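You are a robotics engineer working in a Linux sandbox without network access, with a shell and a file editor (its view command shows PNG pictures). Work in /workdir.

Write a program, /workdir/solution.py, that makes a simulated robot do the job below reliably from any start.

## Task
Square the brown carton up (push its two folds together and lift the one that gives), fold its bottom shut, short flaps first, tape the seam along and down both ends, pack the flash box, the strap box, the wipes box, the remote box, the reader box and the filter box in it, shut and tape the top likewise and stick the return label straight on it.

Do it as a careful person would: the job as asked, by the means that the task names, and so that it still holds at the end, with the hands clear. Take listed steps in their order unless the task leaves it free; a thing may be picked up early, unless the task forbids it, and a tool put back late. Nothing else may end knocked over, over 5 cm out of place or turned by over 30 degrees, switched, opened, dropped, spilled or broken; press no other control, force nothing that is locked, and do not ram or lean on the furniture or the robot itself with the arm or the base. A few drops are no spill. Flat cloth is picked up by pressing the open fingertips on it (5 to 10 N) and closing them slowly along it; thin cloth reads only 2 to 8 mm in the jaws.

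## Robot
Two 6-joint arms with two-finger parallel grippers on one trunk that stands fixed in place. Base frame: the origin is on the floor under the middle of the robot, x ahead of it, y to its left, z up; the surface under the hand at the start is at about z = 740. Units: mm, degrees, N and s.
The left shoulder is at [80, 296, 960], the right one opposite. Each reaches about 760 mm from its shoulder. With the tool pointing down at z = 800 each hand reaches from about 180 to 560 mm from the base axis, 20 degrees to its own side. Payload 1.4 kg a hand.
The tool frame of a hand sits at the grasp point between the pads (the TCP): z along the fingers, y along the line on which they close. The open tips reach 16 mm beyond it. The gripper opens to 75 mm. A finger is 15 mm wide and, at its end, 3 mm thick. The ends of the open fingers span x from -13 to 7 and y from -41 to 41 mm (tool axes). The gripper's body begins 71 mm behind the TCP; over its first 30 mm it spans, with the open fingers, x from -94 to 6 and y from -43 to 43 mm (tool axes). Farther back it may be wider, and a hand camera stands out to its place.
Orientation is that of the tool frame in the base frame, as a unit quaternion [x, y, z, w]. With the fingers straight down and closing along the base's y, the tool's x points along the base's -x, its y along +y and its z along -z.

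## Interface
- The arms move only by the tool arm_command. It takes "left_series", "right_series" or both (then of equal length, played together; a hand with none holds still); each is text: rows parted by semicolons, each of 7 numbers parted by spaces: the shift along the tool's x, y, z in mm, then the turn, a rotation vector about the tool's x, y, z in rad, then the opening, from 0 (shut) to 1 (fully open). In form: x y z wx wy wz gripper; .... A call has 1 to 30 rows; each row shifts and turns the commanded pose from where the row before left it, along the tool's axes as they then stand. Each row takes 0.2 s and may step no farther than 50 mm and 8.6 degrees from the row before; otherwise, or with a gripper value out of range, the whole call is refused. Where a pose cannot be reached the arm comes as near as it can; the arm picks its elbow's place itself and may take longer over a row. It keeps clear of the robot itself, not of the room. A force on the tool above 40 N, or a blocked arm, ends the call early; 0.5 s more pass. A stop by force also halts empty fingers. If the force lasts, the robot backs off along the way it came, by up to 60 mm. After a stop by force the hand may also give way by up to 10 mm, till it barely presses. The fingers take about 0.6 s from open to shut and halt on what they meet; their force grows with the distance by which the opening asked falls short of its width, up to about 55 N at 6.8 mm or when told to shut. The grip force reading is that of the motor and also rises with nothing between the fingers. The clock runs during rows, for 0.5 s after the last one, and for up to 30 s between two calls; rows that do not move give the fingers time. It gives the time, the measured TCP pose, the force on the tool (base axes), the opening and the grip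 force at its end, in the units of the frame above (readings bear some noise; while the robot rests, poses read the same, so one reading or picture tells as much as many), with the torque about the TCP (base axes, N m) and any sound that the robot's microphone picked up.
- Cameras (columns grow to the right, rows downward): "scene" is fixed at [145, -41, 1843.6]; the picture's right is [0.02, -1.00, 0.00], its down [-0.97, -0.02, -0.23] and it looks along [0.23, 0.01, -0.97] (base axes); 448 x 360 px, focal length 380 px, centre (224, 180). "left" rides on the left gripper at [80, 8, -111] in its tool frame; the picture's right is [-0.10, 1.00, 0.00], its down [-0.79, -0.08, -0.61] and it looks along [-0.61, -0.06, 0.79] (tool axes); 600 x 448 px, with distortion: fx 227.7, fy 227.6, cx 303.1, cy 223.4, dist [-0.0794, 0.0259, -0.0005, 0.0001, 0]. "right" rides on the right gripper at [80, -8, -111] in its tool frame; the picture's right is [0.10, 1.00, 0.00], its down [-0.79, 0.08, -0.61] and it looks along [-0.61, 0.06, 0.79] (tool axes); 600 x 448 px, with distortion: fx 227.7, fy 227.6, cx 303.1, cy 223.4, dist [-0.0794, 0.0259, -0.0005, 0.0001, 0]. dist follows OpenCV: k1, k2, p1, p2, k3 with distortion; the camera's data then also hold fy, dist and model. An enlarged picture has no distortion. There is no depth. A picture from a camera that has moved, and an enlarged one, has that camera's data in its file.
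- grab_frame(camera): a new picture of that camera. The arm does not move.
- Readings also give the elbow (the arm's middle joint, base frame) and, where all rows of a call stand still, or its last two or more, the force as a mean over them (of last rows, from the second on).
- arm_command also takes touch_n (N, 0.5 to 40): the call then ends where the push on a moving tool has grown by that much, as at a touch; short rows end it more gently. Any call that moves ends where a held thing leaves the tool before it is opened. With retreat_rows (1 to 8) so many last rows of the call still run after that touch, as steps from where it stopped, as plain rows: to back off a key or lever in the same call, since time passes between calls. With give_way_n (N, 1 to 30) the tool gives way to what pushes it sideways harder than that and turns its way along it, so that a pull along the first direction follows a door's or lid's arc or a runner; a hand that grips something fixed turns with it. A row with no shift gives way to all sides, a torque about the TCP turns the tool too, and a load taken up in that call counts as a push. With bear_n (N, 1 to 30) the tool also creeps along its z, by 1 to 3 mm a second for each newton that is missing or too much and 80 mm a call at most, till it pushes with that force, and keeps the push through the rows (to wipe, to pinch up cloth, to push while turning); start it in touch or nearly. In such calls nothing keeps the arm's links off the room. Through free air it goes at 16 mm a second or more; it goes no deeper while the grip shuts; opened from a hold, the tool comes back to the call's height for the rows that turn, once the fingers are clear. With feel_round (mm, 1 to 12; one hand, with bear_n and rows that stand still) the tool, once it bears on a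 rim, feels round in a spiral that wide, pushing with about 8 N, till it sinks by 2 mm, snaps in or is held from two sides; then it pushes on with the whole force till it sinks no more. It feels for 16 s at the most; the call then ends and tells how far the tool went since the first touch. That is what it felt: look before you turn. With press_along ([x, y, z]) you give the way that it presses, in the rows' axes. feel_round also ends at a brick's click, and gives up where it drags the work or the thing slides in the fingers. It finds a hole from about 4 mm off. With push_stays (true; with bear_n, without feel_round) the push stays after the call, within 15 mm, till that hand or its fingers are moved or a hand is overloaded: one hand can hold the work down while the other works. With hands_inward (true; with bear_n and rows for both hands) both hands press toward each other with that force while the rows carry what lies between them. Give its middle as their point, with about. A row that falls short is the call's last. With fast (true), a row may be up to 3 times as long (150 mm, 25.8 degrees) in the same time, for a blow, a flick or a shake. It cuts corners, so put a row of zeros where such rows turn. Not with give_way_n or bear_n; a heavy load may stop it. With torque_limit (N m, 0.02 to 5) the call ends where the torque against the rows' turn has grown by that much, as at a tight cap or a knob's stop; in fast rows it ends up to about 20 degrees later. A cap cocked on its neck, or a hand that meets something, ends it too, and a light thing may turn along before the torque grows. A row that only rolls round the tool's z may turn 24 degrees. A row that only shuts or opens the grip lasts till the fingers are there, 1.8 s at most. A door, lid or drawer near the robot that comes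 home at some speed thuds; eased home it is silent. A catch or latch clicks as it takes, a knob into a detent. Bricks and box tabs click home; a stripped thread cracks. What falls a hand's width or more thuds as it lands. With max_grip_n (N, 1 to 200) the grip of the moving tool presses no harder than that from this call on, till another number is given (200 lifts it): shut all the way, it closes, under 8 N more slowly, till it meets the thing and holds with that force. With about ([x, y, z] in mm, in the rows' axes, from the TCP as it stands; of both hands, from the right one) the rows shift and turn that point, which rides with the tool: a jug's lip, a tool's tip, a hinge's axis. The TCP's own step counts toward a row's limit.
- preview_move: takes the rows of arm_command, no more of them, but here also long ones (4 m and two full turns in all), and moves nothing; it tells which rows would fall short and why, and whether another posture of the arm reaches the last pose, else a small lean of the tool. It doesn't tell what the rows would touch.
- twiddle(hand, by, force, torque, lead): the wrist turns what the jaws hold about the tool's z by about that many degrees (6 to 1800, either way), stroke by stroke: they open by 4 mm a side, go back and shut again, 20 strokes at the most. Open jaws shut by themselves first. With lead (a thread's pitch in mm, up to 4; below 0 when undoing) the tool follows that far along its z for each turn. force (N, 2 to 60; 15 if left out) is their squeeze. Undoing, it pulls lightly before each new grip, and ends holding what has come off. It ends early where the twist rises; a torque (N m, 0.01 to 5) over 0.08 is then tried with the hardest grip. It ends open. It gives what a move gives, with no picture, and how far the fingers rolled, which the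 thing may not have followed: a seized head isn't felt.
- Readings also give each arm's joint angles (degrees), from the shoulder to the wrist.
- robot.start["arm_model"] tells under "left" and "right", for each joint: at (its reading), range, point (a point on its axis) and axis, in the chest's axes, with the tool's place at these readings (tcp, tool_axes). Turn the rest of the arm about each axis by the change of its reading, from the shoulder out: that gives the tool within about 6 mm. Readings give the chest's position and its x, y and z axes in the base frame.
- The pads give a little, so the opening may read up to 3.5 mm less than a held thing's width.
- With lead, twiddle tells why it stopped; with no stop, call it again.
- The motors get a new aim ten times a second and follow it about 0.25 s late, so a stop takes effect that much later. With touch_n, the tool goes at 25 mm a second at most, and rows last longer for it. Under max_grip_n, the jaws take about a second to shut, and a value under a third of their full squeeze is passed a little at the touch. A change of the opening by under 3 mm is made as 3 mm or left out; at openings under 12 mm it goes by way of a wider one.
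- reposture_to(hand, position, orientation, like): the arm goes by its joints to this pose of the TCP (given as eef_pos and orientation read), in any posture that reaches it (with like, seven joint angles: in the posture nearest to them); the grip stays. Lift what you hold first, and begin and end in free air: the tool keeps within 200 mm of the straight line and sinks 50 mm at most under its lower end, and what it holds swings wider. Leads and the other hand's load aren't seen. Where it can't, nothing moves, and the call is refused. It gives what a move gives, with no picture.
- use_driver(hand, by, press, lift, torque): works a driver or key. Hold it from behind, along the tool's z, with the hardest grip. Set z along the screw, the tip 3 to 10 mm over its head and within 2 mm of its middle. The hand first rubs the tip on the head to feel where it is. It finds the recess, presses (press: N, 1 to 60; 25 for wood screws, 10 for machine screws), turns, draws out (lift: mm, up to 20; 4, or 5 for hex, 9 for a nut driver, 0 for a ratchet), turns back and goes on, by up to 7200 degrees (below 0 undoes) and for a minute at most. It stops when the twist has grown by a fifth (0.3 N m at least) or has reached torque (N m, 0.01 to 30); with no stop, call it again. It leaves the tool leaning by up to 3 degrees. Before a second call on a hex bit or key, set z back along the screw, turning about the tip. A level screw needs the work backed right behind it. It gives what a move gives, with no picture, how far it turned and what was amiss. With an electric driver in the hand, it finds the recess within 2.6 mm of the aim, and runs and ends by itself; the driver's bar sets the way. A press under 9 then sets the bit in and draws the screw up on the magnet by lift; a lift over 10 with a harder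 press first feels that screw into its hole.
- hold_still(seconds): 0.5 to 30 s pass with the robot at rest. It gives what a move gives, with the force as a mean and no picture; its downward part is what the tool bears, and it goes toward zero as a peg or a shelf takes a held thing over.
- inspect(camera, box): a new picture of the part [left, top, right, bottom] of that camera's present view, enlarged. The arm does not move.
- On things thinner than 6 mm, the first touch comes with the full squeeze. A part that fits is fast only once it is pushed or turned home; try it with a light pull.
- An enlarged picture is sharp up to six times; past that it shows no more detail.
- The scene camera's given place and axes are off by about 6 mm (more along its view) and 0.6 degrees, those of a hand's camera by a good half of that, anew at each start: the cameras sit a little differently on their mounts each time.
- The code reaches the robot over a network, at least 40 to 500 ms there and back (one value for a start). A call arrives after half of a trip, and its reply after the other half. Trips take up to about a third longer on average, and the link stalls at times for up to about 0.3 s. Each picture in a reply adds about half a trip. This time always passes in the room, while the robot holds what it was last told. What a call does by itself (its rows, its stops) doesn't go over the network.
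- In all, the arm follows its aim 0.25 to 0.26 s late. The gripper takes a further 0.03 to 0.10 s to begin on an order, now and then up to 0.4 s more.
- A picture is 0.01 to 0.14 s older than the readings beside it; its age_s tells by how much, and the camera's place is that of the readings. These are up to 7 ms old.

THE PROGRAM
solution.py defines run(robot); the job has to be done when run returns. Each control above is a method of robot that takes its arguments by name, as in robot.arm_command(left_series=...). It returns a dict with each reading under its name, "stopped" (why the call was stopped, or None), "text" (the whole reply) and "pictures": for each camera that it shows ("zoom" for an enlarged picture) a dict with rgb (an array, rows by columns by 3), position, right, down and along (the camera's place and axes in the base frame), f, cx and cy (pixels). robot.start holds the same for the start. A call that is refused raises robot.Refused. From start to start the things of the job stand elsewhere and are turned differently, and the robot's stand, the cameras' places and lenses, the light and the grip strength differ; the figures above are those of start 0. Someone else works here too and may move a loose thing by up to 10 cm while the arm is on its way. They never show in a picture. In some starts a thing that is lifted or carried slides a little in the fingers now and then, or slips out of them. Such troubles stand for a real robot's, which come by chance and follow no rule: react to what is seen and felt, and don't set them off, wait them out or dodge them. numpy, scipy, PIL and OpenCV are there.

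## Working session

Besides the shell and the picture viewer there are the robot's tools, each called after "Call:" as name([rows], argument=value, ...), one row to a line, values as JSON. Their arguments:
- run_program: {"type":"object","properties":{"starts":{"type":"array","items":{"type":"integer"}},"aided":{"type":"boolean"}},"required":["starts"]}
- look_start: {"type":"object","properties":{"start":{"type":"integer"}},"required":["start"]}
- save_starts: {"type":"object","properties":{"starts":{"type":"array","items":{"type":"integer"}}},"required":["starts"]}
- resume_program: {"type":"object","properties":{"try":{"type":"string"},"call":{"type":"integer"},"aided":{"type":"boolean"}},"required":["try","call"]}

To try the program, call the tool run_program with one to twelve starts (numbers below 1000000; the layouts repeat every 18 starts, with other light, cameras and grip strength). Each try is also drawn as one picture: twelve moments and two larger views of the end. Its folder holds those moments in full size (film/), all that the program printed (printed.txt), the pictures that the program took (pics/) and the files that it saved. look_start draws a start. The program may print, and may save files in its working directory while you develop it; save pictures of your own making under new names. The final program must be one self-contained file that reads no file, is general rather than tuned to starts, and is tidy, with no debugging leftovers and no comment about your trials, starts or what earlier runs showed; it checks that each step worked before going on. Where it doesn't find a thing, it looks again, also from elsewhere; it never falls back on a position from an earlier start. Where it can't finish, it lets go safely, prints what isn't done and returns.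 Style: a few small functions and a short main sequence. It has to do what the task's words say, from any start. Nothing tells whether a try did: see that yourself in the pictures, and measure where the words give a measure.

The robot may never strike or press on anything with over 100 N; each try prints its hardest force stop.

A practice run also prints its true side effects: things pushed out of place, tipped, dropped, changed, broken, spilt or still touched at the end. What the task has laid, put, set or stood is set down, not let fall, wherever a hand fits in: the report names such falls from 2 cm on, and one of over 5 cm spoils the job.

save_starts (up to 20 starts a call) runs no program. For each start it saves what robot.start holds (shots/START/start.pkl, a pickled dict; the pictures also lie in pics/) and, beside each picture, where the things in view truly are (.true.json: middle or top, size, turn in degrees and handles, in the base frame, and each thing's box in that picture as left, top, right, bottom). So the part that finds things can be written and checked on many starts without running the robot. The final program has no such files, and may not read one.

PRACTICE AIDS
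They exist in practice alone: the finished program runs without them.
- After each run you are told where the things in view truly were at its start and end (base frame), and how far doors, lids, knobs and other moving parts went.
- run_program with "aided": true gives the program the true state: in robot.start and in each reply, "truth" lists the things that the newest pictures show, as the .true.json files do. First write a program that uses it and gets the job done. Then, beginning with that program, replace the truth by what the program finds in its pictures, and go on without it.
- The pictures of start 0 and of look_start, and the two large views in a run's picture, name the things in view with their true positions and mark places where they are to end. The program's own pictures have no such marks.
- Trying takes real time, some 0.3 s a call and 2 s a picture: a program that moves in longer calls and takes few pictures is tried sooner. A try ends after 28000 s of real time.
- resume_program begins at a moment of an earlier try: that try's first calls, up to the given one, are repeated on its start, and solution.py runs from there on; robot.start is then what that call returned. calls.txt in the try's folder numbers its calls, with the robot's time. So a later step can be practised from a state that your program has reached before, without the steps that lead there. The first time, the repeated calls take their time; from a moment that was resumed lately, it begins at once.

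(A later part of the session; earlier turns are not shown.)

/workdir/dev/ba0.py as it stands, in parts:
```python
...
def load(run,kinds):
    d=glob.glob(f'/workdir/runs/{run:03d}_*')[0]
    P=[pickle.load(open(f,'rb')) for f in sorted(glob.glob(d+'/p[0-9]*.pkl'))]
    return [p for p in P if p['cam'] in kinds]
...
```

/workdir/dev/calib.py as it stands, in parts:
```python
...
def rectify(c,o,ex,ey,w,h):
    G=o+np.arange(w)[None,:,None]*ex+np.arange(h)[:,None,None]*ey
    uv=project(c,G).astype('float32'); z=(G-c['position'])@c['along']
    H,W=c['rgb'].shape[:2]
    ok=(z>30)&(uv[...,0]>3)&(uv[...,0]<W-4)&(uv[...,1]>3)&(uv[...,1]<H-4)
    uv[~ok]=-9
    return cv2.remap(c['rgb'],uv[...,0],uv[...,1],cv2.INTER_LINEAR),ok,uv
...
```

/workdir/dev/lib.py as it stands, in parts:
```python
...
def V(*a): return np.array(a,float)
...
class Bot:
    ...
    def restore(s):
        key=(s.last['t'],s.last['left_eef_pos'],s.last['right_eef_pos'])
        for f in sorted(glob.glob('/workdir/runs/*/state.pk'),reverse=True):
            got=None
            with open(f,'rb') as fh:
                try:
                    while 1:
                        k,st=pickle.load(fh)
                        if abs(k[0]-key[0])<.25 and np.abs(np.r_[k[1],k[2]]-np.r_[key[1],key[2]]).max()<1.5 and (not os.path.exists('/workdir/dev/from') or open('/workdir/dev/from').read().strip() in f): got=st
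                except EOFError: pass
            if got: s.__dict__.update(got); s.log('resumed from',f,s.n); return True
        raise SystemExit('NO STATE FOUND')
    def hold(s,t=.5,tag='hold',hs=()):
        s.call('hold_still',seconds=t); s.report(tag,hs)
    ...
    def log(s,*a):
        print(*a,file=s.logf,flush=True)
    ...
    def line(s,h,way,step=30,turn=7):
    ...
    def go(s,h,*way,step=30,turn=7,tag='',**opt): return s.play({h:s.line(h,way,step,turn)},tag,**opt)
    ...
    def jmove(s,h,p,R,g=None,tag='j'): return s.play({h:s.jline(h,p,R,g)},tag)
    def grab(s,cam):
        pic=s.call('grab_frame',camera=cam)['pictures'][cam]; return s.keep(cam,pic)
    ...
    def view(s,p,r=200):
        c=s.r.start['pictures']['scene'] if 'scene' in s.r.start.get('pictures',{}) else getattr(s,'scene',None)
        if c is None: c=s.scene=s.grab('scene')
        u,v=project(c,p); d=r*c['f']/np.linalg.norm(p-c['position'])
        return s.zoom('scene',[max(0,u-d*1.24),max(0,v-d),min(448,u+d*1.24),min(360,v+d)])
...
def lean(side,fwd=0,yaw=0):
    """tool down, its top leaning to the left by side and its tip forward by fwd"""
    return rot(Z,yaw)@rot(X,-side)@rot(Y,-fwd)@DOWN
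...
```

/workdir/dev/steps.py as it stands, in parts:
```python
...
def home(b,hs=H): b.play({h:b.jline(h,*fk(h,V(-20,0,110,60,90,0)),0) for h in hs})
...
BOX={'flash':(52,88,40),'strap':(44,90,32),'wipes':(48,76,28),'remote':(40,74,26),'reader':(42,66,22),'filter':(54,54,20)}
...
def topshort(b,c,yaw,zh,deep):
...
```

```bash
cd /workdir/dev; cat > /tmp/g.py <<'E'
import sys; sys.path.insert(0,'/workdir/dev')
from calib import *
fs=sorted(glob.glob(sorted(glob.glob('/workdir/runs/*'))[-1]+'/p*scenez.pkl')); out=[]
for k,f in enumerate(fs):
    c=pickle.load(open(f,'rb')); p,R=c['poses']['left']; ax=1 if k in(0,3) else 0
    o=p+R[:,2]*30+R[:,ax]*-130+(R[:,0]*-44 if ax else 0); sc=.6
    im,ok,uv=rectify(c,o,R[:,ax]*sc,-R[:,2]*sc,int(260/sc),int(300/sc)); im=np.ascontiguousarray((255*(im/255.)**.55).astype('uint8'))
    for u in range(-120,121,20):
        x=int((u+130)/sc); cv2.line(im,(x,0),(x,8),(255,255,0)); cv2.putText(im,str(u),(x-12,20),0,.33,(255,255,0))
        for v in range(20,-270,-20): cv2.circle(im,(x,int((30-v)/sc)),1,(0,255,255),-1)
    for v in range(0,-270,-40): cv2.putText(im,str(v),(0,int((30-v)/sc)+4),0,.35,(255,0,0))
    out.append(im)
cv2.imwrite('/workdir/pics/m.png',np.hstack(out)[...,::-1])
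E
python3 /tmp/g.py
```

```text
(no output)
```

View /workdir/pics/m.png

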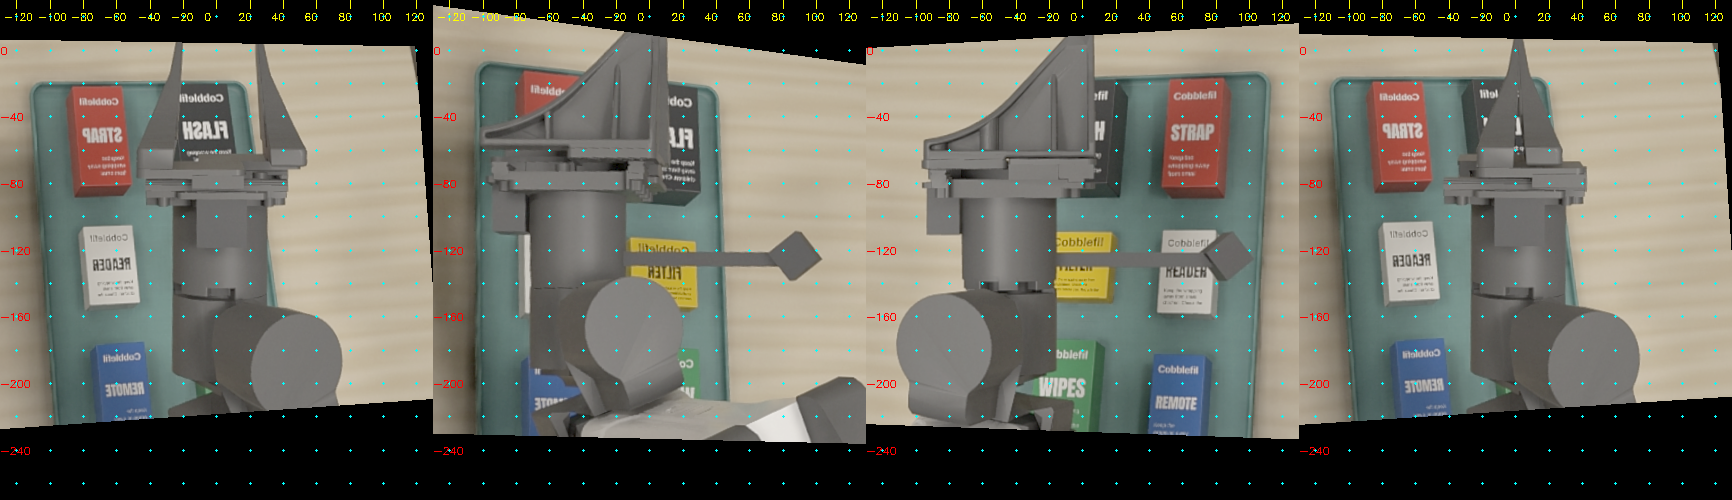

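```bash
cd /workdir; cat >> dev/steps.py <<'E'
def swivel(b,h,c,az,c1,az1,z,fwd=45):
    w=lambda c,az,up,g: (c+rot(Z,az)@V(0,S[h]*77,z+up),rot(Z,az)@lean(0,fwd),g)
    b.jmove(h,*w(c,az,55,.6)); b.go(h,w(c,az,0,.6),step=10); b.go(h,w(c,az,0,0),max_grip_n=200)
    b.go(h,*[w(c+(c1-c)*k/8,az+(az1-az)*k/8,3,0) for k in range(9)],w(c1,az1,0,0),step=10,turn=4)
    b.go(h,w(c1,az1,0,.6)); b.go(h,w(c1,az1,55,.6))
def caz(b,near=-45):
    t=b.truth['brown carton inside']; return V(*t['top'][:2],0),(t['yaw']-near+90)%180-90+near
def packbox(b,name,c,az,y,floor,a0,a1,tl):
    t=b.truth[name+' box']; w,l,h=BOX[name]; yaw=(t['yaw']+180)%180-90; G=rot(Z,yaw); M=rot(Z,az); L='left'
    up=max(h+1,22); off=max(0,l/2-36); p=V(*t['centre'])+G@V(off,0,up-h/2); R=lean(0,a0,yaw); g=min(1,(w+24)/75)
    b.jmove(L,p+G@V(-20,0,70),R,g); b.go(L,(p+Z*35,R,g),(p,R,g),step=12); b.go(L,(p,R,0),max_grip_n=25); b.hold(.5)
    b.go(L,(p+Z*30,R,0),(p+G@V(-20,0,70),R,0),step=12)
    s=np.interp(a1,(10,20,28,35),(22,40,53,62))-16*np.sin(a1*D); tl=-np.sign(y)*tl
    at=lambda s,y,z,a,tl: (V(*c[:2],z)+M@V(s,y,0),lean(tl,a,az),0)
    b.jmove(L,V(360,230,985),lean(0,max(a0,15),az/2),0); b.jmove(L,*at(s+10,0,980,a1,0))
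    zz=floor+up+6
    way=[at(s+10,0,865,a1,0),at(s,y*.3,835,a1,tl*.3),at(s,y,max(zz+12,812),a1,tl),at(s,y,zz,a1,tl)]
    b.go(L,*way,step=10); b.hold(.5); g=(w+8)/75; b.go(L,(None,None,g))
    b.go(L,*[(p,R,g) for p,R,_ in way[-2::-1]],(*at(s+10,0,960,a1,0)[:2],g),step=15)
    b.jmove(L,V(360,260,985),lean(0,15,-20)); b.view(c+Z*800,130); c1,az1=caz(b,az); t=b.truth[name+' box']
    b.log('>>',name,'carton',c1,az1,'box',rot(Z,-az1)@(V(*t['centre'])-c1),t['yaw']-az1,t['tilt']); return c1,az1
E
cat > dev/exp.py <<'E'
from steps import *
def run(robot):
    b=Bot(robot); b.grab('scene'); c,az=caz(b,0); e=V(0,6,0)
    for a in(('strap',-30,748,28,28,17),('flash',30,748,28,28,17),('reader',-27,780,25,28,10),('filter',26,788,25,28,10)):
        c,az=packbox(b,a[0],c+e,az,*a[1:])
    home(b); swivel(b,'right',c,az,V(385,25,0),90,900); home(b); b.view(c+Z*800,130); c,az=caz(b,-90); b.log(c,az)
    for a in(('remote',30,748,12,26,17),('wipes',-30,748,12,26,17)):
        if abs(az+90)>10: c,az=V(385,25,0),-90
        c,az=packbox(b,a[0],c+e,az,*a[1:])
    if abs(az+90)>10: c,az=V(385,25,0),-90
    home(b); topshort(b,c,az+90,839,dict(right=138,left=108)); home(b); b.view(c+Z*800,130)
E
cd dev; python3 dry.py 78 189
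```

```text
#291 t=534.7  r tip[ 317.6 -393.8  935.9] e[-0. -0.  0.] r[-0. -0.  0.] F[0. 0. 0.] w0.0 q[-21  -1 112  58  89   4]  
```

Call:
resume_program(try="078_start0", call=189, aided=true)

```text
start 0: the program ran to its end; ended at 601 s after 103 calls; force stops 0; side effects: none; picture: runs/083_start0/film.png
truly, at the start (base frame, mm): brown carton middle [400.0, 5.0, 742.0], turned -90.0 degrees; flash box middle [530.0, 314.0, 764.0], turned -90.0 degrees; brown carton inside top [355.0, 5.0, 818.0], turned -90.0 degrees; strap box middle [530.0, 224.0, 760.0], turned -90.0 degrees; wipes box middle [325.0, 314.0, 758.0], turned -90.0 degrees; remote box middle [317.0, 224.0, 757.0], turned -90.0 degrees; reader box middle [420.0, 224.0, 755.0], turned -90.0 degrees; filter box middle [425.0, 314.0, 754.0], turned -90.0 degrees; return label middle [474.0, -510.0, 815.0], turned -90.0 degrees; brown carton front bottom flap middle [311.0, 5.0, 742.0], turned to 0.0 degrees (shut 90.0, open 0.0); brown carton left bottom flap middle [315.0, 40.0, 748.0], turned to 0.0 degrees (shut 90.0, open 0.0); brown carton back bottom flap middle [311.0, -145.0, 751.0], turned to 0.0 degrees (shut 90.0, open 0.0); brown carton left wall middle [400.0, 40.0, 748.0], turned to 2.0 degrees (shut 90.0, open 0.0); brown carton back wall middle [400.0, -145.0, 751.0], turned to 178.0 degrees (shut 90.0, open 0.0); loan tray middle [425.0, 270.0, 746.0], turned -90.0 degrees; brown carton front top flap middle [489.0, 5.0, 742.0], turned to 0.0 degrees (shut 90.0, open 0.0)
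truly, at the end (base frame, mm): brown carton middle [474.0, 22.0, 792.0], turned -92.0 degrees; flash box middle [358.0, 60.0, 767.0], turned -2.0 degrees; brown carton inside top [397.0, 24.0, 748.0], turned -92.0 degrees; strap box middle [527.0, 223.0, 760.0], turned -84.0 degrees; wipes box middle [364.0, -24.0, 778.0], turned 178.0 degrees; remote box middle [431.0, -23.0, 760.0], turned 174.0 degrees; reader box middle [428.0, 72.0, 758.0], turned 0.0 degrees; filter box middle [373.0, 75.0, 798.0], turned 2.0 degrees; return label middle [474.0, -510.0, 815.0], turned -90.0 degrees; red tape gun middle [308.0, -334.0, 769.0], turned 80.0 degrees; loan tray middle [425.0, 270.0, 746.0], turned -90.0 degrees; label feeder middle [500.0, -510.0, 777.0], turned -90.0 degrees; brown carton left wall middle [400.0, 136.0, 792.0], turned to 90.1 degrees (shut 90.0, open 0.0); brown carton left top flap middle [399.0, 101.0, 854.0], turned to 67.6 degrees (shut 90.0, open 0.0); brown carton right wall middle [394.0, -87.0, 792.0], turned to 90.1 degrees (shut 90.0, open 0.0); brown carton left bottom flap middle [399.0, 98.0, 745.0], turned to 89.7 degrees (shut 90.0, open 0.0)
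truly, parts that move: brown carton front bottom flap turns from 90 (shut) to 0 (open) degrees: 0 at the start, 0 to 90.2 on the way, 90.1 at the end; brown carton left bottom flap turns from 90 (shut) to 0 (open) degrees: 0 at the start, 0 to 89.9 on the way, 89.7 at the end; brown carton back bottom flap turns from 90 (shut) to 0 (open) degrees: 0 at the start, 0 to 90.2 on the way, 90 at the end; brown carton left wall turns from 90 (shut) to 0 (open) degrees: 2 at the start, 2 to 90.1 on the way, 90.1 at the end; brown carton back wall turns from 90 (shut) to 0 (open) degrees: 178 at the start, 89.9 to 178 on the way, 89.9 at the end; brown carton front top flap turns from 90 (shut) to 0 (open) degrees: 0 at the start, -0.9 to 0.9 on the way, 0.9 at the end; brown carton back top flap turns from 90 (shut) to 0 (open) degrees: 0.5 at the start, 0.5 to 0.5 on the way, 0.5 at the end; brown carton right top flap turns from 90 (shut) to 0 (open) degrees: 1.1 at the start, 0.8 to 126.9 on the way, 76.2 at the end
```

```bash
cd /workdir; W=200 tools/l 200 | grep -v '^#[0-9]* t=[0-9.]* \(j \)\?[lr] tip.*\] $' | cut -c1-170; tools/l 1; python3 tools/pm.py -c 4 -s .7 -k scenez
```

```text
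/workdir/runs/083_start0
resumed from /workdir/runs/078_start0/state.pk 189
#196 t=367.4 j l tip[455.8 222.3 914.3] e[0. 0. 0.] r[0. 0. 0.] F[-0.3 0.8 -0.3] w15.3 q[13 13 105 36 96 15] row 6 (left hand): the held thing left the tool; the commande
>> strap carton [406. -2. 0.] 0.0 box [121. 225. 760.] -84.0 0
>> flash carton [406. -2. 0.] 0.0 box [34. 40. 767.] -90.0 4
>> reader carton [406. -2. 0.] 0.0 box [49. -29. 758.] -88.0 0
>> filter carton [406. -2. 0.] 0.0 box [54. 26. 797.] -86.0 0
[397. 25. 0.] -92.0
>> remote carton [397. 25. 0.] -92.0 box [45.8 35.6 760.] 266.0 0
>> wipes carton [397. 25. 0.] -92.0 box [50.1 -31.3 778.] 270.0 29
>> 587.8 ftf=0.9 lbf=89.7 ltf=113.3 lw=90.1 rbf=89.7 rtf=126.9 rw=90.1 {'name': 'brown carton inside', 'top': [397.0, 24.0, 748.0], 'size': [208.0, 138.0], 'yaw': -92.0} 
>> 593.5 btf=0.5 bw=89.9 ftf=0.9 ltf=67.6 lw=90.1 rtf=76.2 rw=90.1 {'name': 'brown carton inside', 'top': [397.0, 24.0, 748.0], 'size': [208.0, 138.0], 'yaw': -92.0} []
/workdir/runs/083_start0
#291 t=600.8 r tip[319.8 -394.1 935.1] e[2.1 -0.4 -0.8] r[0.2 -0.2 0.5] F[0.8 0.1 0.7] w0.0 q[-21 0 112 58 89 3] 
/workdir/runs/083_start0 (1248, 502) 8
```

View /workdir/pics/m.png

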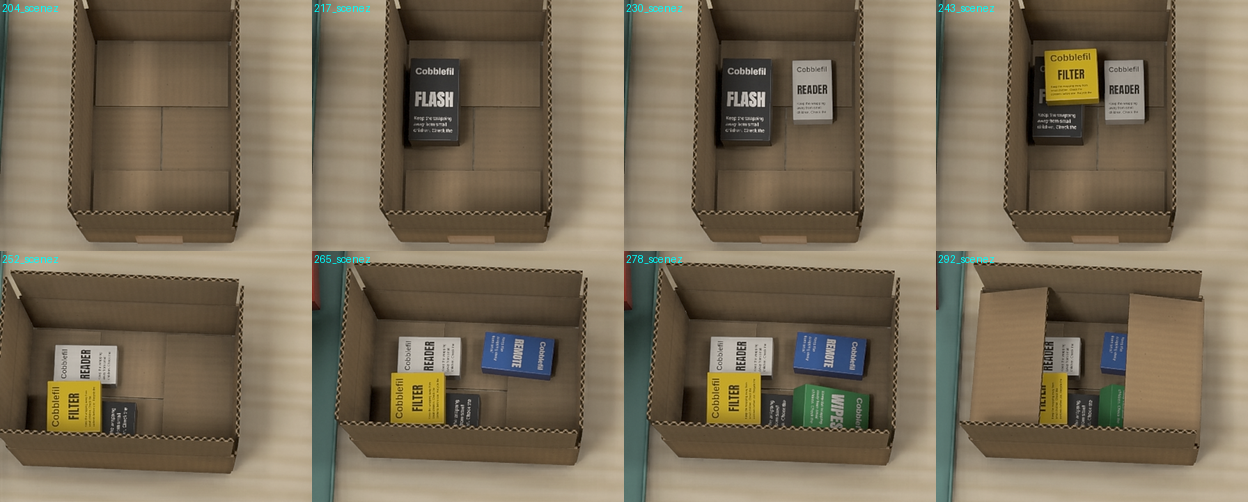

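```bash
cd /workdir; ls; ls dev tools; wc -l dev/*.py; cat solution.py
```

```text
dev
pics
runs
shots
solution.py
start0
tools
dev:
M7.pkl
M7b.pkl
X7.pkl
__pycache__
ba0.py
ba1.py
ba2.py
ba3.py
cal0.pkl
cal1.pkl
cal11.pkl
cal2.pkl
cal3.pkl
calib.py
chk.py
chk2.py
dry.py
exp.py
kin.py
lay.py
lib.py
look.py
okq.pkl
pick_poses.py
scan.py
scan2.py
scan3.py
scan4.py
scan5.py
steps.py
t.py

tools:
fe
l
mont.py
pm.py
s
   45 dev/ba0.py
   41 dev/ba1.py
   44 dev/ba2.py
   35 dev/ba3.py
   74 dev/calib.py
   15 dev/chk.py
   21 dev/chk2.py
   32 dev/dry.py
   11 dev/exp.py
   57 dev/kin.py
    7 dev/lay.py
  273 dev/lib.py
   14 dev/look.py
   48 dev/pick_poses.py
   17 dev/scan.py
   20 dev/scan2.py
   11 dev/scan3.py
   23 dev/scan4.py
   17 dev/scan5.py
  235 dev/steps.py
    7 dev/t.py
 1047 total
import sys, traceback; sys.path.insert(0,'/workdir/dev')
import exp
def run(robot):
    try: exp.run(robot)
    except Exception: open('log.txt','a').write(traceback.format_exc()[-700:])
```

```bash
cd /workdir; cat dev/kin.py; cat dev/lib.py
```

```text
import numpy as np
from scipy.spatial.transform import Rotation as Rot
D=np.pi/180
def unit(v):
    v=np.asarray(v,float); return v/np.linalg.norm(v)
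def rot(axis,deg):
    return Rot.from_rotvec(unit(axis)*deg*D).as_matrix()
X,Y,Z=np.eye(3)
DOWN=np.diag([-1.,1,-1])
LO=np.array([-148,-88,2,-88,2,-118.]);HI=np.array([173,118,175,88,178,118.])
def base(side): return np.array([60.,300. if side=='left' else -300.,960.])
def fk(side,q,links=False):
    s=1 if side=='left' else -1
    az=-s*q[0]*D
    r=np.array([np.cos(az),np.sin(az),0]); t=np.array([-np.sin(az),np.cos(az),0])
    d=lambda a: r*np.sin(a*D)+Z*np.cos(a*D)
    sh=base(side)+20*r
    el=sh+264*d(q[1])
    a=q[1]+q[2]
    wr=el+245*d(a)+60*d(a-90)
    a+=q[3]
    w=wr+73.9*d(a)
    n=d(a-90)
    R=np.column_stack([-n,t,d(a)])
    R=rot(n*s,q[4]-90)@R
    R=R@rot(Z,-s*q[5])
    p=w+R@np.array([43.9,0,166.4])
    if links: return [sh,el,wr,w,w+R[:,2]*95,p]
    return p,R
def ik(side,p,R):
    """joint angles (deg), unclipped; None when out of reach"""
    s=1 if side=='left' else -1
    w=p-R@np.array([43.9,0,166.4])-base(side)
    az=np.arctan2(w[1],w[0])
    r=np.array([np.cos(az),np.sin(az),0]); t=np.array([-np.sin(az),np.cos(az),0])
    z=R[:,2]
    a=np.arctan2(z@r,z[2])/D
    if a<-60: a+=360
    d=lambda a: r*np.sin(a*D)+Z*np.cos(a*D)
    q5=90+s*np.arcsin(np.clip(z@t,-1,1))/D
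    n=d(a-90)
    R0=rot(n*s,q5-90)@np.column_stack([-n,t,d(a)])
    M=R0.T@R
    q6=-s*np.arctan2(M[1,0],M[0,0])/D
    v=w-73.9*d(a)-20*r
    u,h=v@r,v[2]; L=np.hypot(u,h); F=np.hypot(245,60)
    c=(L*L-264**2-F*F)/(2*264*F)
    if abs(c)>1: return None
    e=np.arccos(c)
    q2=(np.arctan2(u,h)-np.arctan2(F*np.sin(e),264+F*np.cos(e)))/D
    q3=e/D+np.arctan2(60,245)/D
    return np.array([-s*az/D,q2,q3,a-q2-q3,q5,q6])
def margin(side,p,R):
    q=ik(side,p,R)
    if q is None: return -99
    return min((q-LO).min(),(HI-q).min(),q[2]-20)
def six(q7): return np.array([q7[i] for i in (0,1,3,4,5,6)])
import numpy as np, pickle, os, sys, re, glob, copy
from kin import *
np.set_printoptions(precision=1,suppress=True,linewidth=200)
def V(*a): return np.array(a,float)
def frame(z,y=None,x=None):
    z=unit(z)
    if y is not None:
        x=unit(np.cross(y,z))
    else:
        x=unit(np.asarray(x,float)-z*(z@np.asarray(x,float)))
    return np.column_stack([x,np.cross(z,x),z])
def rv(R): return Rot.from_matrix(R).as_rotvec()
class Bot:
    def __init__(s,robot,cal=None):
        s.cal=cal or dict(scene=np.zeros(6),left=np.zeros(12),right=np.zeros(12)); s.raw={}
        s.r=robot; s.last=dict(robot.start); s.cmd={}; s.grip={}; s.pics=[]; s.logf=open('log.txt','w'); s.truth={}
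        s.n=0; s.load={'left':[],'right':[]}; s.push={'left':None,'right':None}; s.mem={}; s.stf=open('state.pk','wb')
        if s.last.get('t',0)>0 and s.restore(): return
        if 'left_eef_pos' not in s.last: s.call('hold_still',seconds=0.5)
        for h in('left','right'):
            s.sync(h); w=s.last[h+'_gripper_width']
            s.grip[h]=0. if s.last[h+'_grip_force']>8 else w/75.
    KEEP='cal raw cmd grip load push mem n truth'.split()
    def snap(s):
        pickle.dump(((s.last['t'],s.last['left_eef_pos'],s.last['right_eef_pos']),{k:getattr(s,k) for k in s.KEEP}),s.stf); s.stf.flush()
    def restore(s):
        key=(s.last['t'],s.last['left_eef_pos'],s.last['right_eef_pos'])
        for f in sorted(glob.glob('/workdir/runs/*/state.pk'),reverse=True):
            got=None
            with open(f,'rb') as fh:
                try:
                    while 1:
                        k,st=pickle.load(fh)
                        if abs(k[0]-key[0])<.25 and np.abs(np.r_[k[1],k[2]]-np.r_[key[1],key[2]]).max()<1.5 and (not os.path.exists('/workdir/dev/from') or open('/workdir/dev/from').read().strip() in f): got=st
                except EOFError: pass
            if got: s.__dict__.update(got); s.log('resumed from',f,s.n); return True
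        raise SystemExit('NO STATE FOUND')
    def hold(s,t=.5,tag='hold',hs=()):
        s.call('hold_still',seconds=t); s.report(tag,hs)
    def anchor(s,h):
        p,R=s.toraw(h,*s.cmd[h]); q=list(s.last[h+'_joint angles'])
        s.call('reposture_to',hand=h,position=[float(v) for v in p],orientation=[float(v) for v in Rot.from_matrix(R).as_quat()],like=q); s.raw[h]=(p,R); s.report('anchor',[h])
    def log(s,*a):
        print(*a,file=s.logf,flush=True)
    def call(s,name,**k):
        r=getattr(s.r,name)(**k); s.n+=1
        if 't' in r: s.last=r
        if 'truth' in r:
            for t in r['truth']: s.truth[t['name']]=t
        return r
    def read(s,h): return np.array(s.last[h+'_eef_pos']),Rot.from_quat(s.last[h+'_orientation']).as_matrix()
    def pose(s,h):
        p,R=s.read(h); p0,R0=fk(h,s.q(h)); p1,R1=truefk(s.cal,h,s.q(h))
        return p+p1-p0,R1@R0.T@R
    def sync(s,h): s.cmd[h]=s.pose(h); s.raw[h]=s.read(h)
    def toraw(s,h,p,R,push=None):
        q=ik(h,p-s.cal.get('shift',0),R)
        if q is None:
            raise RuntimeError(f'OUT OF REACH {h} {p}')
        tq=sum((torques(h,q,at,-Z*w) for w,at in s.load[h]),np.zeros(6))
        if push is not None: tq-=torques(h,q,push[1],push[0])
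        q=q-s.cal[h][6:]-sag(h,q)-tq/KP/D
        if ((q<LO+1).any() or (q>HI-1).any()) and getattr(s,'clipn',-1)!=s.n: s.log('CLIPPED',h,q); s.clipn=s.n
        return fk(h,np.clip(q,LO+1,HI-1))
    def q(s,h): return six(s.last[h+'_joint angles'])
    def F(s,h): return np.array(s.last[h+'_wrist_force'])
    def width(s,h): return s.last[h+'_gripper_width']
    def report(s,tag,hs):
        s.snap()
        for h in hs:
            p,R=s.pose(h)
            extra={k:v for k,v in s.last.items() if not k.startswith(('left','right','chest')) and k not in('t','text','stopped','pictures','truth') and not k.startswith('stop')}
            s.log(f"#{s.n} t={s.last['t']} {tag} {h[0]} tip{p+R@TIP} e{p-s.cmd[h][0]} r{rv(R@s.cmd[h][1].T)/D} F{s.F(h)} w{s.width(h)} q{np.round(s.q(h)).astype(int)}",(s.last['stopped'] or '').replace('stopped in ','').split('; the commanded pose now lies on the row')[0].replace('the force on the tool changed by as much as was asked','TOUCH').split(' (the readings are')[0],extra or '')
    def play(s,paths,tag='',**opt):
        """paths: hand -> list of (p,R,g), one per row"""
        paths=s.finer(paths); n=max(len(v) for v in paths.values())
        for i in range(0,n,30):
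            k={}; seen={h:[(s.raw[h],s.cmd[h])] for h in paths}
            for h,path in paths.items():
                p0,R0=s.raw[h]; rows=[]
                for j in range(i,min(n,i+30)):
                    pt,Rt,g,*pu=path[min(j,len(path)-1)]; s.push[h]=pu[0] if pu else None; p,R=s.toraw(h,pt,Rt,s.push[h]); seen[h].append(((p,R),(pt,Rt)))
                    rows.append(' '.join('%.3f'%v for v in R0.T@(p-p0))+' '+' '.join('%.5f'%v for v in rv(R0.T@R))+' %.3f'%g)
                    p0,R0=p,R
                s.cmd[h]=(pt,Rt); s.raw[h]=(p0,R0); s.grip[h]=g; k[h+'_series']=';'.join(rows)
            idle={h:s.read(h) for h in s.cmd if h not in paths}
            r=s.call('arm_command',**k,**opt)
            if r['stopped']:
                s.raw.update(idle)
                m=re.search(r'in row (\d+)',r['stopped'])
                for h in paths:
                    if m and "row's line" in r['stopped']:
                        n1=int(m[1]); (a,ta),(c,tc)=seen[h][n1-1:n1+1]; d=c[0]-a[0]; u=(s.read(h)[0]-a[0])@d/max(d@d,1e-6)
                        s.raw[h]=(a[0]+u*d,c[1]); s.cmd[h]=(ta[0]+u*(tc[0]-ta[0]),tc[1])
                    else: s.sync(h)
            short=[h for h in paths if any(k.startswith(h+' hand out of reach') for k in r)]
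            for h in short:
                s.log('SHORT',h,[v for k,v in r.items() if k.startswith(h+' hand out of reach')])
                if not r['stopped']: s.anchor(h)
            s.report(tag,paths)
            if r['stopped']: return r['stopped']
    def finer(s,paths):
        n=max(len(v) for v in paths.values()); out={h:[] for h in paths}
        last={h:(*s.cmd[h],s.grip[h],s.push[h] or (V(0,0,0),TIP)) for h in paths}; raw=dict(s.raw)
        for j in range(n):
            new={}; m=1
            for h,path in paths.items():
                p,R,g,*pu=path[min(j,len(path)-1)]; u=pu[0] if pu else (V(0,0,0),last[h][3][1]); new[h]=(p,R,g,u); r=s.toraw(h,p,R,u)
                m=max(m,np.linalg.norm(r[0]-raw[h][0])/46,np.linalg.norm(rv(raw[h][1].T@r[1]))/D/8); raw[h]=r
            m=int(np.ceil(m))
            for h in paths:
                (p0,R0,_,u0),(p,R,g,u)=last[h],new[h]
                out[h]+=[(p0+(p-p0)*k/m,R0@Rot.from_rotvec(rv(R0.T@R)*k/m).as_matrix(),g,(u0[0]+(u[0]-u0[0])*k/m,u[1])) for k in range(1,m+1)]
            last=new
        return out
    def line(s,h,way,step=30,turn=7):
        p0,R0=s.cmd[h]; g0=s.grip[h]; out=[]; u0=s.push[h]
        for w in way:
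            p,R,g,u=(list(w)+[None]*3)[:4]
            p=p0 if p is None else np.asarray(p,float); R=R0 if R is None else R; g=g0 if g is None else g
            r=rv(R0.T@R); F0=u0[0] if u0 else V(0,0,0); F1=u[0] if u else V(0,0,0); at=(u or u0 or (0,TIP))[1]
            n=int(max(1,np.ceil(np.linalg.norm(p-p0)/step),np.ceil(np.linalg.norm(r)/D/turn+np.linalg.norm(F1-F0)/3)))
            out+=[(p0+(p-p0)*k/n,R0@Rot.from_rotvec(r*k/n).as_matrix(),g,(F0+(F1-F0)*k/n,at)) for k in range(1,n+1)]
            p0,R0,g0,u0=p,R,g,u
        return out
    def go(s,h,*way,step=30,turn=7,tag='',**opt): return s.play({h:s.line(h,way,step,turn)},tag,**opt)
    def move(s,h,p=None,R=None,g=None,step=30,turn=7,tag='',**opt):
        return s.play({h:s.line(h,[(p,R,g)],step,turn)},tag,**opt)
    def by(s,h,d,**k): return s.move(h,s.cmd[h][0]+np.asarray(d,float),**k)
    def both(s,l,r,step=30,turn=7,tag='',**opt):
        """l and r: equally many way points, reached together"""
        out={'left':[],'right':[]}; keep=copy.deepcopy((s.cmd,s.grip,s.push))
        for pair in zip(l,r):
            segs={h:s.line(h,[w],step,turn) for h,w in zip(out,pair)}; n=max(len(v) for v in segs.values())
            for h,w in zip(out,pair):
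                f=len(segs[h])/n*1.0001
                seg=segs[h] if len(segs[h])==n else s.even(h,segs[h][-1],n)
                out[h]+=seg; s.cmd[h]=seg[-1][:2]; s.grip[h]=seg[-1][2]; s.push[h]=seg[-1][3]
        s.cmd,s.grip,s.push=keep
        return s.play(out,tag,**opt)
    def even(s,h,w,n):
        p0,R0=s.cmd[h]; p,R,g,(F1,at)=w; r=rv(R0.T@R); F0=s.push[h][0] if s.push[h] else V(0,0,0)
        return [(p0+(p-p0)*k/n,R0@Rot.from_rotvec(r*k/n).as_matrix(),g,(F0+(F1-F0)*k/n,at)) for k in range(1,n+1)]
    def jline(s,h,p,R,g=None):
        q0=ik(h,*s.cmd[h]); q1=ik(h,np.asarray(p,float),R)
        if margin(h,np.asarray(p,float),R)<0: s.log('UNREACHABLE',h,p,q1)
        n=int(np.abs(q1-q0).max()/5)+2
        return s.line(h,[(*fk(h,q0+(q1-q0)*k/n),g) for k in range(1,n+1)],45,8)
    def jmove(s,h,p,R,g=None,tag='j'): return s.play({h:s.jline(h,p,R,g)},tag)
    def grab(s,cam):
        pic=s.call('grab_frame',camera=cam)['pictures'][cam]; return s.keep(cam,pic)
    def zoom(s,cam,box):
        pic=s.call('inspect',camera=cam,box=[int(v) for v in box])['pictures']['zoom']; return s.keep(cam+'z',pic)
    def keep(s,cam,pic):
        h=None if cam.startswith('scene') else cam.rstrip('z')
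        pic=dict(pic,cam=cam,hand=h,q=h and s.q(h),n=s.n,state={k:v for k,v in s.last.items() if k not in('pictures','text','truth')},truth=dict(s.truth),poses={a:s.pose(a) for a in s.cmd})
        out=dict(fixed(s.cal,pic),raw={k:pic[k] for k in('position','right','down','along')})
        pickle.dump(out,open(f'p{s.n:03d}_{cam}.pkl','wb')); return out
    def view(s,p,r=200):
        c=s.r.start['pictures']['scene'] if 'scene' in s.r.start.get('pictures',{}) else getattr(s,'scene',None)
        if c is None: c=s.scene=s.grab('scene')
        u,v=project(c,p); d=r*c['f']/np.linalg.norm(p-c['position'])
        return s.zoom('scene',[max(0,u-d*1.24),max(0,v-d),min(448,u+d*1.24),min(360,v+d)])
def project(c,P):
    d=np.asarray(P,float)-c['position']; z=d@c['along']; x=d@c['right']/z; y=d@c['down']/z
    if 'dist' in c:
        k1,k2,p1,p2,k3=c['dist']; r=x*x+y*y; f=1+k1*r+k2*r*r+k3*r**3
        x,y=x*f+2*p1*x*y+p2*(r+2*x*x),y*f+p1*(r+2*y*y)+2*p2*x*y
    return np.stack([c['cx']+c['f']*x,c['cy']+c.get('fy',c['f'])*y],-1)
def ray(c,uv):
    uv=np.asarray(uv,float); x=(uv[...,0]-c['cx'])/c['f']; y=(uv[...,1]-c['cy'])/c.get('fy',c['f'])
    if 'dist' in c:
        k1,k2,p1,p2,k3=c['dist']; x0,y0=x,y
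        for _ in range(12):
            r=x*x+y*y; f=1+k1*r+k2*r*r+k3*r**3
            x,y=(x0-2*p1*x*y-p2*(r+2*x*x))/f,(y0-p1*(r+2*y*y)-2*p2*x*y)/f
    return x[...,None]*c['right']+y[...,None]*c['down']+c['along']
def onz(c,uv,z):
    d=ray(c,uv); return c['position']+d*((z-c['position'][2])/d[...,2])[...,None]
def sag(h,q):
    """how far (deg) the joints give under the arm's own weight"""
    sh,el,wr,w,m,_=fk(h,q,True); s=1 if h=='left' else -1
    t=np.cross(Z,unit((sh-base(h)))); n=np.cross(t,unit(w-wr))*-1
    loads=[(1.4,(sh+el)/2),(1.,(el+wr)/2),(.45,(wr+w)/2),(.4,.6*w+.4*m),(.7,m)]
    tq=lambda at,axis,k: sum(np.cross(p-at,-Z*kg*9.81e-3)@axis for kg,p in loads[k:])
    return V(0,.035*tq(sh,t,0),0,.3*tq(wr,t,2),.3*tq(w,n*s,3),0)
def truefk(cal,h,q):
    p,R=fk(h,q+cal[h][6:]+sag(h,q)); return p+cal.get('shift',0),R
def camfix(cal,c):
    """true place of a picture's camera and the turn that corrects its axes"""
    h=c['hand']
    if not h: return c['position']+cal['scene'][:3]+cal.get('shift',0),Rot.from_rotvec(cal['scene'][3:]*D).as_matrix()
    p0,R0=fk(h,c['q']); p1,R1=truefk(cal,h,c['q'])
    return p1+R1@(R0.T@(c['position']-p0)+cal[h][:3]),R1@Rot.from_rotvec(cal[h][3:6]*D).as_matrix()@R0.T
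def fixed(cal,c):
    p,R=camfix(cal,c); return dict(c,position=p,right=R@c['right'],down=R@c['down'],along=R@c['along'])

def cal3():
    c=pickle.load(open('/workdir/dev/cal3.pkl','rb')); c['shift']=V(-1,0,6); return c

KP=V(80,80,80,10,10,10)
def torques(h,q,at,F):
    """joint torques (N m) of the force F (base axes) on the tool's point at"""
    p,R=fk(h,q); out=[]
    for e in np.eye(6):
        p1,R1=fk(h,q+e*.01); out.append((p1-p+(R1-R)@at)@F/(.01*D)/1000)
    return np.array(out)
TIP=V(-2,0,17)
def tip(p,R,g=None,F=None,at=TIP):
    """way point that puts the tool's point at on p, pushing with F"""
    return (np.asarray(p,float)-R@at,R,g)+(((np.asarray(F,float),at),) if F is not None else ())
def carton(b,cam='scene'):
    b.truth={k:v for k,v in b.truth.items() if 'carton' not in k}; b.grab(cam); T=b.truth
    c=T.get('brown carton',{})
    b.log('   CARTON',c.get('centre'),c.get('yaw'),c.get('tilt'),' '.join(''.join(w[0] for w in k.split()[2:])+'=%.0f'%v['now'] for k,v in sorted(T.items()) if 'now' in v))
def calof(n): return pickle.load(open(f'/workdir/dev/cal{n}.pkl','rb'))
def lean(side,fwd=0,yaw=0):
    """tool down, its top leaning to the left by side and its tip forward by fwd"""
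    return rot(Z,yaw)@rot(X,-side)@rot(Y,-fwd)@DOWN
def tipat(b,h,at=TIP):
    p,R=b.pose(h); return p+R@at
def tipzoom(b,h,r=50):
    return b.zoom(h,[303-r*1.33,205-r,303+r*1.33,205+r])
def zoomat(b,h,P,r=40):
    p,R=b.pose(h); s=1 if h=='left' else -1
    c=dict(position=p+R@V(80,8*s,-111),right=R@unit(V(-.1*s,1,0)),down=R@unit(V(-.79,-.08*s,-.61)),along=R@unit(V(-.61,-.06*s,.79)),f=227.7,cx=303,cy=223,dist=[-0.0794,0.0259,0,0,0])
    u,v=project(c,P); u=np.clip(u,r*1.33,600-r*1.33); v=np.clip(v,r,448-r)
    return b.zoom(h,[u-r*1.33,v-r,u+r*1.33,v+r])
def wall(b):
    T=b.truth
    for n,f in(('left',lambda a:a),('right',lambda a:a),('back',lambda a:180-a)):
        if f'brown carton {n} wall' in T: return f(T[f'brown carton {n} wall']['now'])
    return 0

def preview(b,h,poses):
    p0,R0=b.raw[h]; rows=[]
    for p,R in poses:
        rows.append(' '.join('%.3f'%v for v in R0.T@(p-p0))+' '+' '.join('%.5f'%v for v in rv(R0.T@R))+' %.3f'%b.grip[h]); p0,R0=p,R
    return b.call('preview_move',**{h+'_series':';'.join(rows)})

ROLLER=V(238.5,-33.5,0)
def gunaxes(az,al,roll=0):
    F=rot(Z,az)@X; f=F*np.cos(al*D)-Z*np.sin(al*D); u=F*np.sin(al*D)+Z*np.cos(al*D)
    return rot(F,roll)@np.column_stack([f,u,np.cross(f,u)])
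def gunway(b,P,G,F=None,g=0):
    """way point that puts the roller's middle at P with gun axes G"""
    at,M=b.mem['gun']; return tip(P,G@M.T,g,F,at)
def gunnow(b):
    at,M=b.mem['gun']; p,R=b.pose('right'); return p+R@at,R@M
def gun(b,cam='scene'):
    b.truth.pop('red tape gun',None); b.grab(cam); t=b.truth.get('red tape gun',{})
    P,G=gunnow(b) if 'gun' in b.mem else (V(0,0,0),np.eye(3))
    b.log('   GUN',t.get('centre'),t.get('yaw'),t.get('tilt'),t.get('handles'),'| mine',P+G@(V(94,17,0)-ROLLER),P-G@ROLLER,'roller',P,'al %.0f'%(np.arctan2(-G[2,0],G[2,1])/D),[k for k in b.truth if 'tape' in k and k!='red tape gun'])
def aim(h,C,P,up=Z):
    """tool pose that puts the hand's camera at C looking at P"""
    s=1 if h=='left' else -1
    M=np.column_stack([unit(V(-.1*s,1,0)),unit(V(-.79,-.08*s,-.61)),unit(V(-.61,-.06*s,.79))])
    z=unit(P-C); x=unit(np.cross(z,up)); A=np.column_stack([x,np.cross(z,x),z]); R=Rot.from_matrix(A@M.T).as_matrix()
    return C-R@V(80,8*s,-111),R
def lookpose(h,P,d,dist=260,zmin=800,keep=130):
    """a reachable pose whose camera sees P from about the direction d, the fingers off to the side"""
    rng=np.random.default_rng(0); best=(9e9,None); s=1 if h=='left' else -1
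    for _ in range(6000):
        q=rng.uniform(LO+8,HI-8); q[0]=rng.uniform(-40,80); q[1]=rng.uniform(-20,80); q[2]=rng.uniform(30,160)
        p,R=fk(h,q); C=p+R@V(80,8*s,-111); v=R.T@unit(P-C)
        if min(p[2],C[2]-30)<zmin or min(p[0],C[0])<230 or np.linalg.norm(p-P)<keep or v@unit(V(-.3,0,.95))<.8 or v[0]<-.5: continue
        c=np.linalg.norm(C-P-unit(d)*dist)
        if c<best[0]: best=(c,(p,R))
    return best[1]
def peek(b,h,P,d,r=60,**k):
    b.jmove(h,*lookpose(h,P,d,**k),1); b.hold(.5); return zoomat(b,h,P,r)
def parts(b):
    carton(b); b.log('     ',' '.join(''.join(w[0] for w in k.split()[2:])+str(V(*v['centre'])) for k,v in b.truth.items() if k.endswith('wall')))
```

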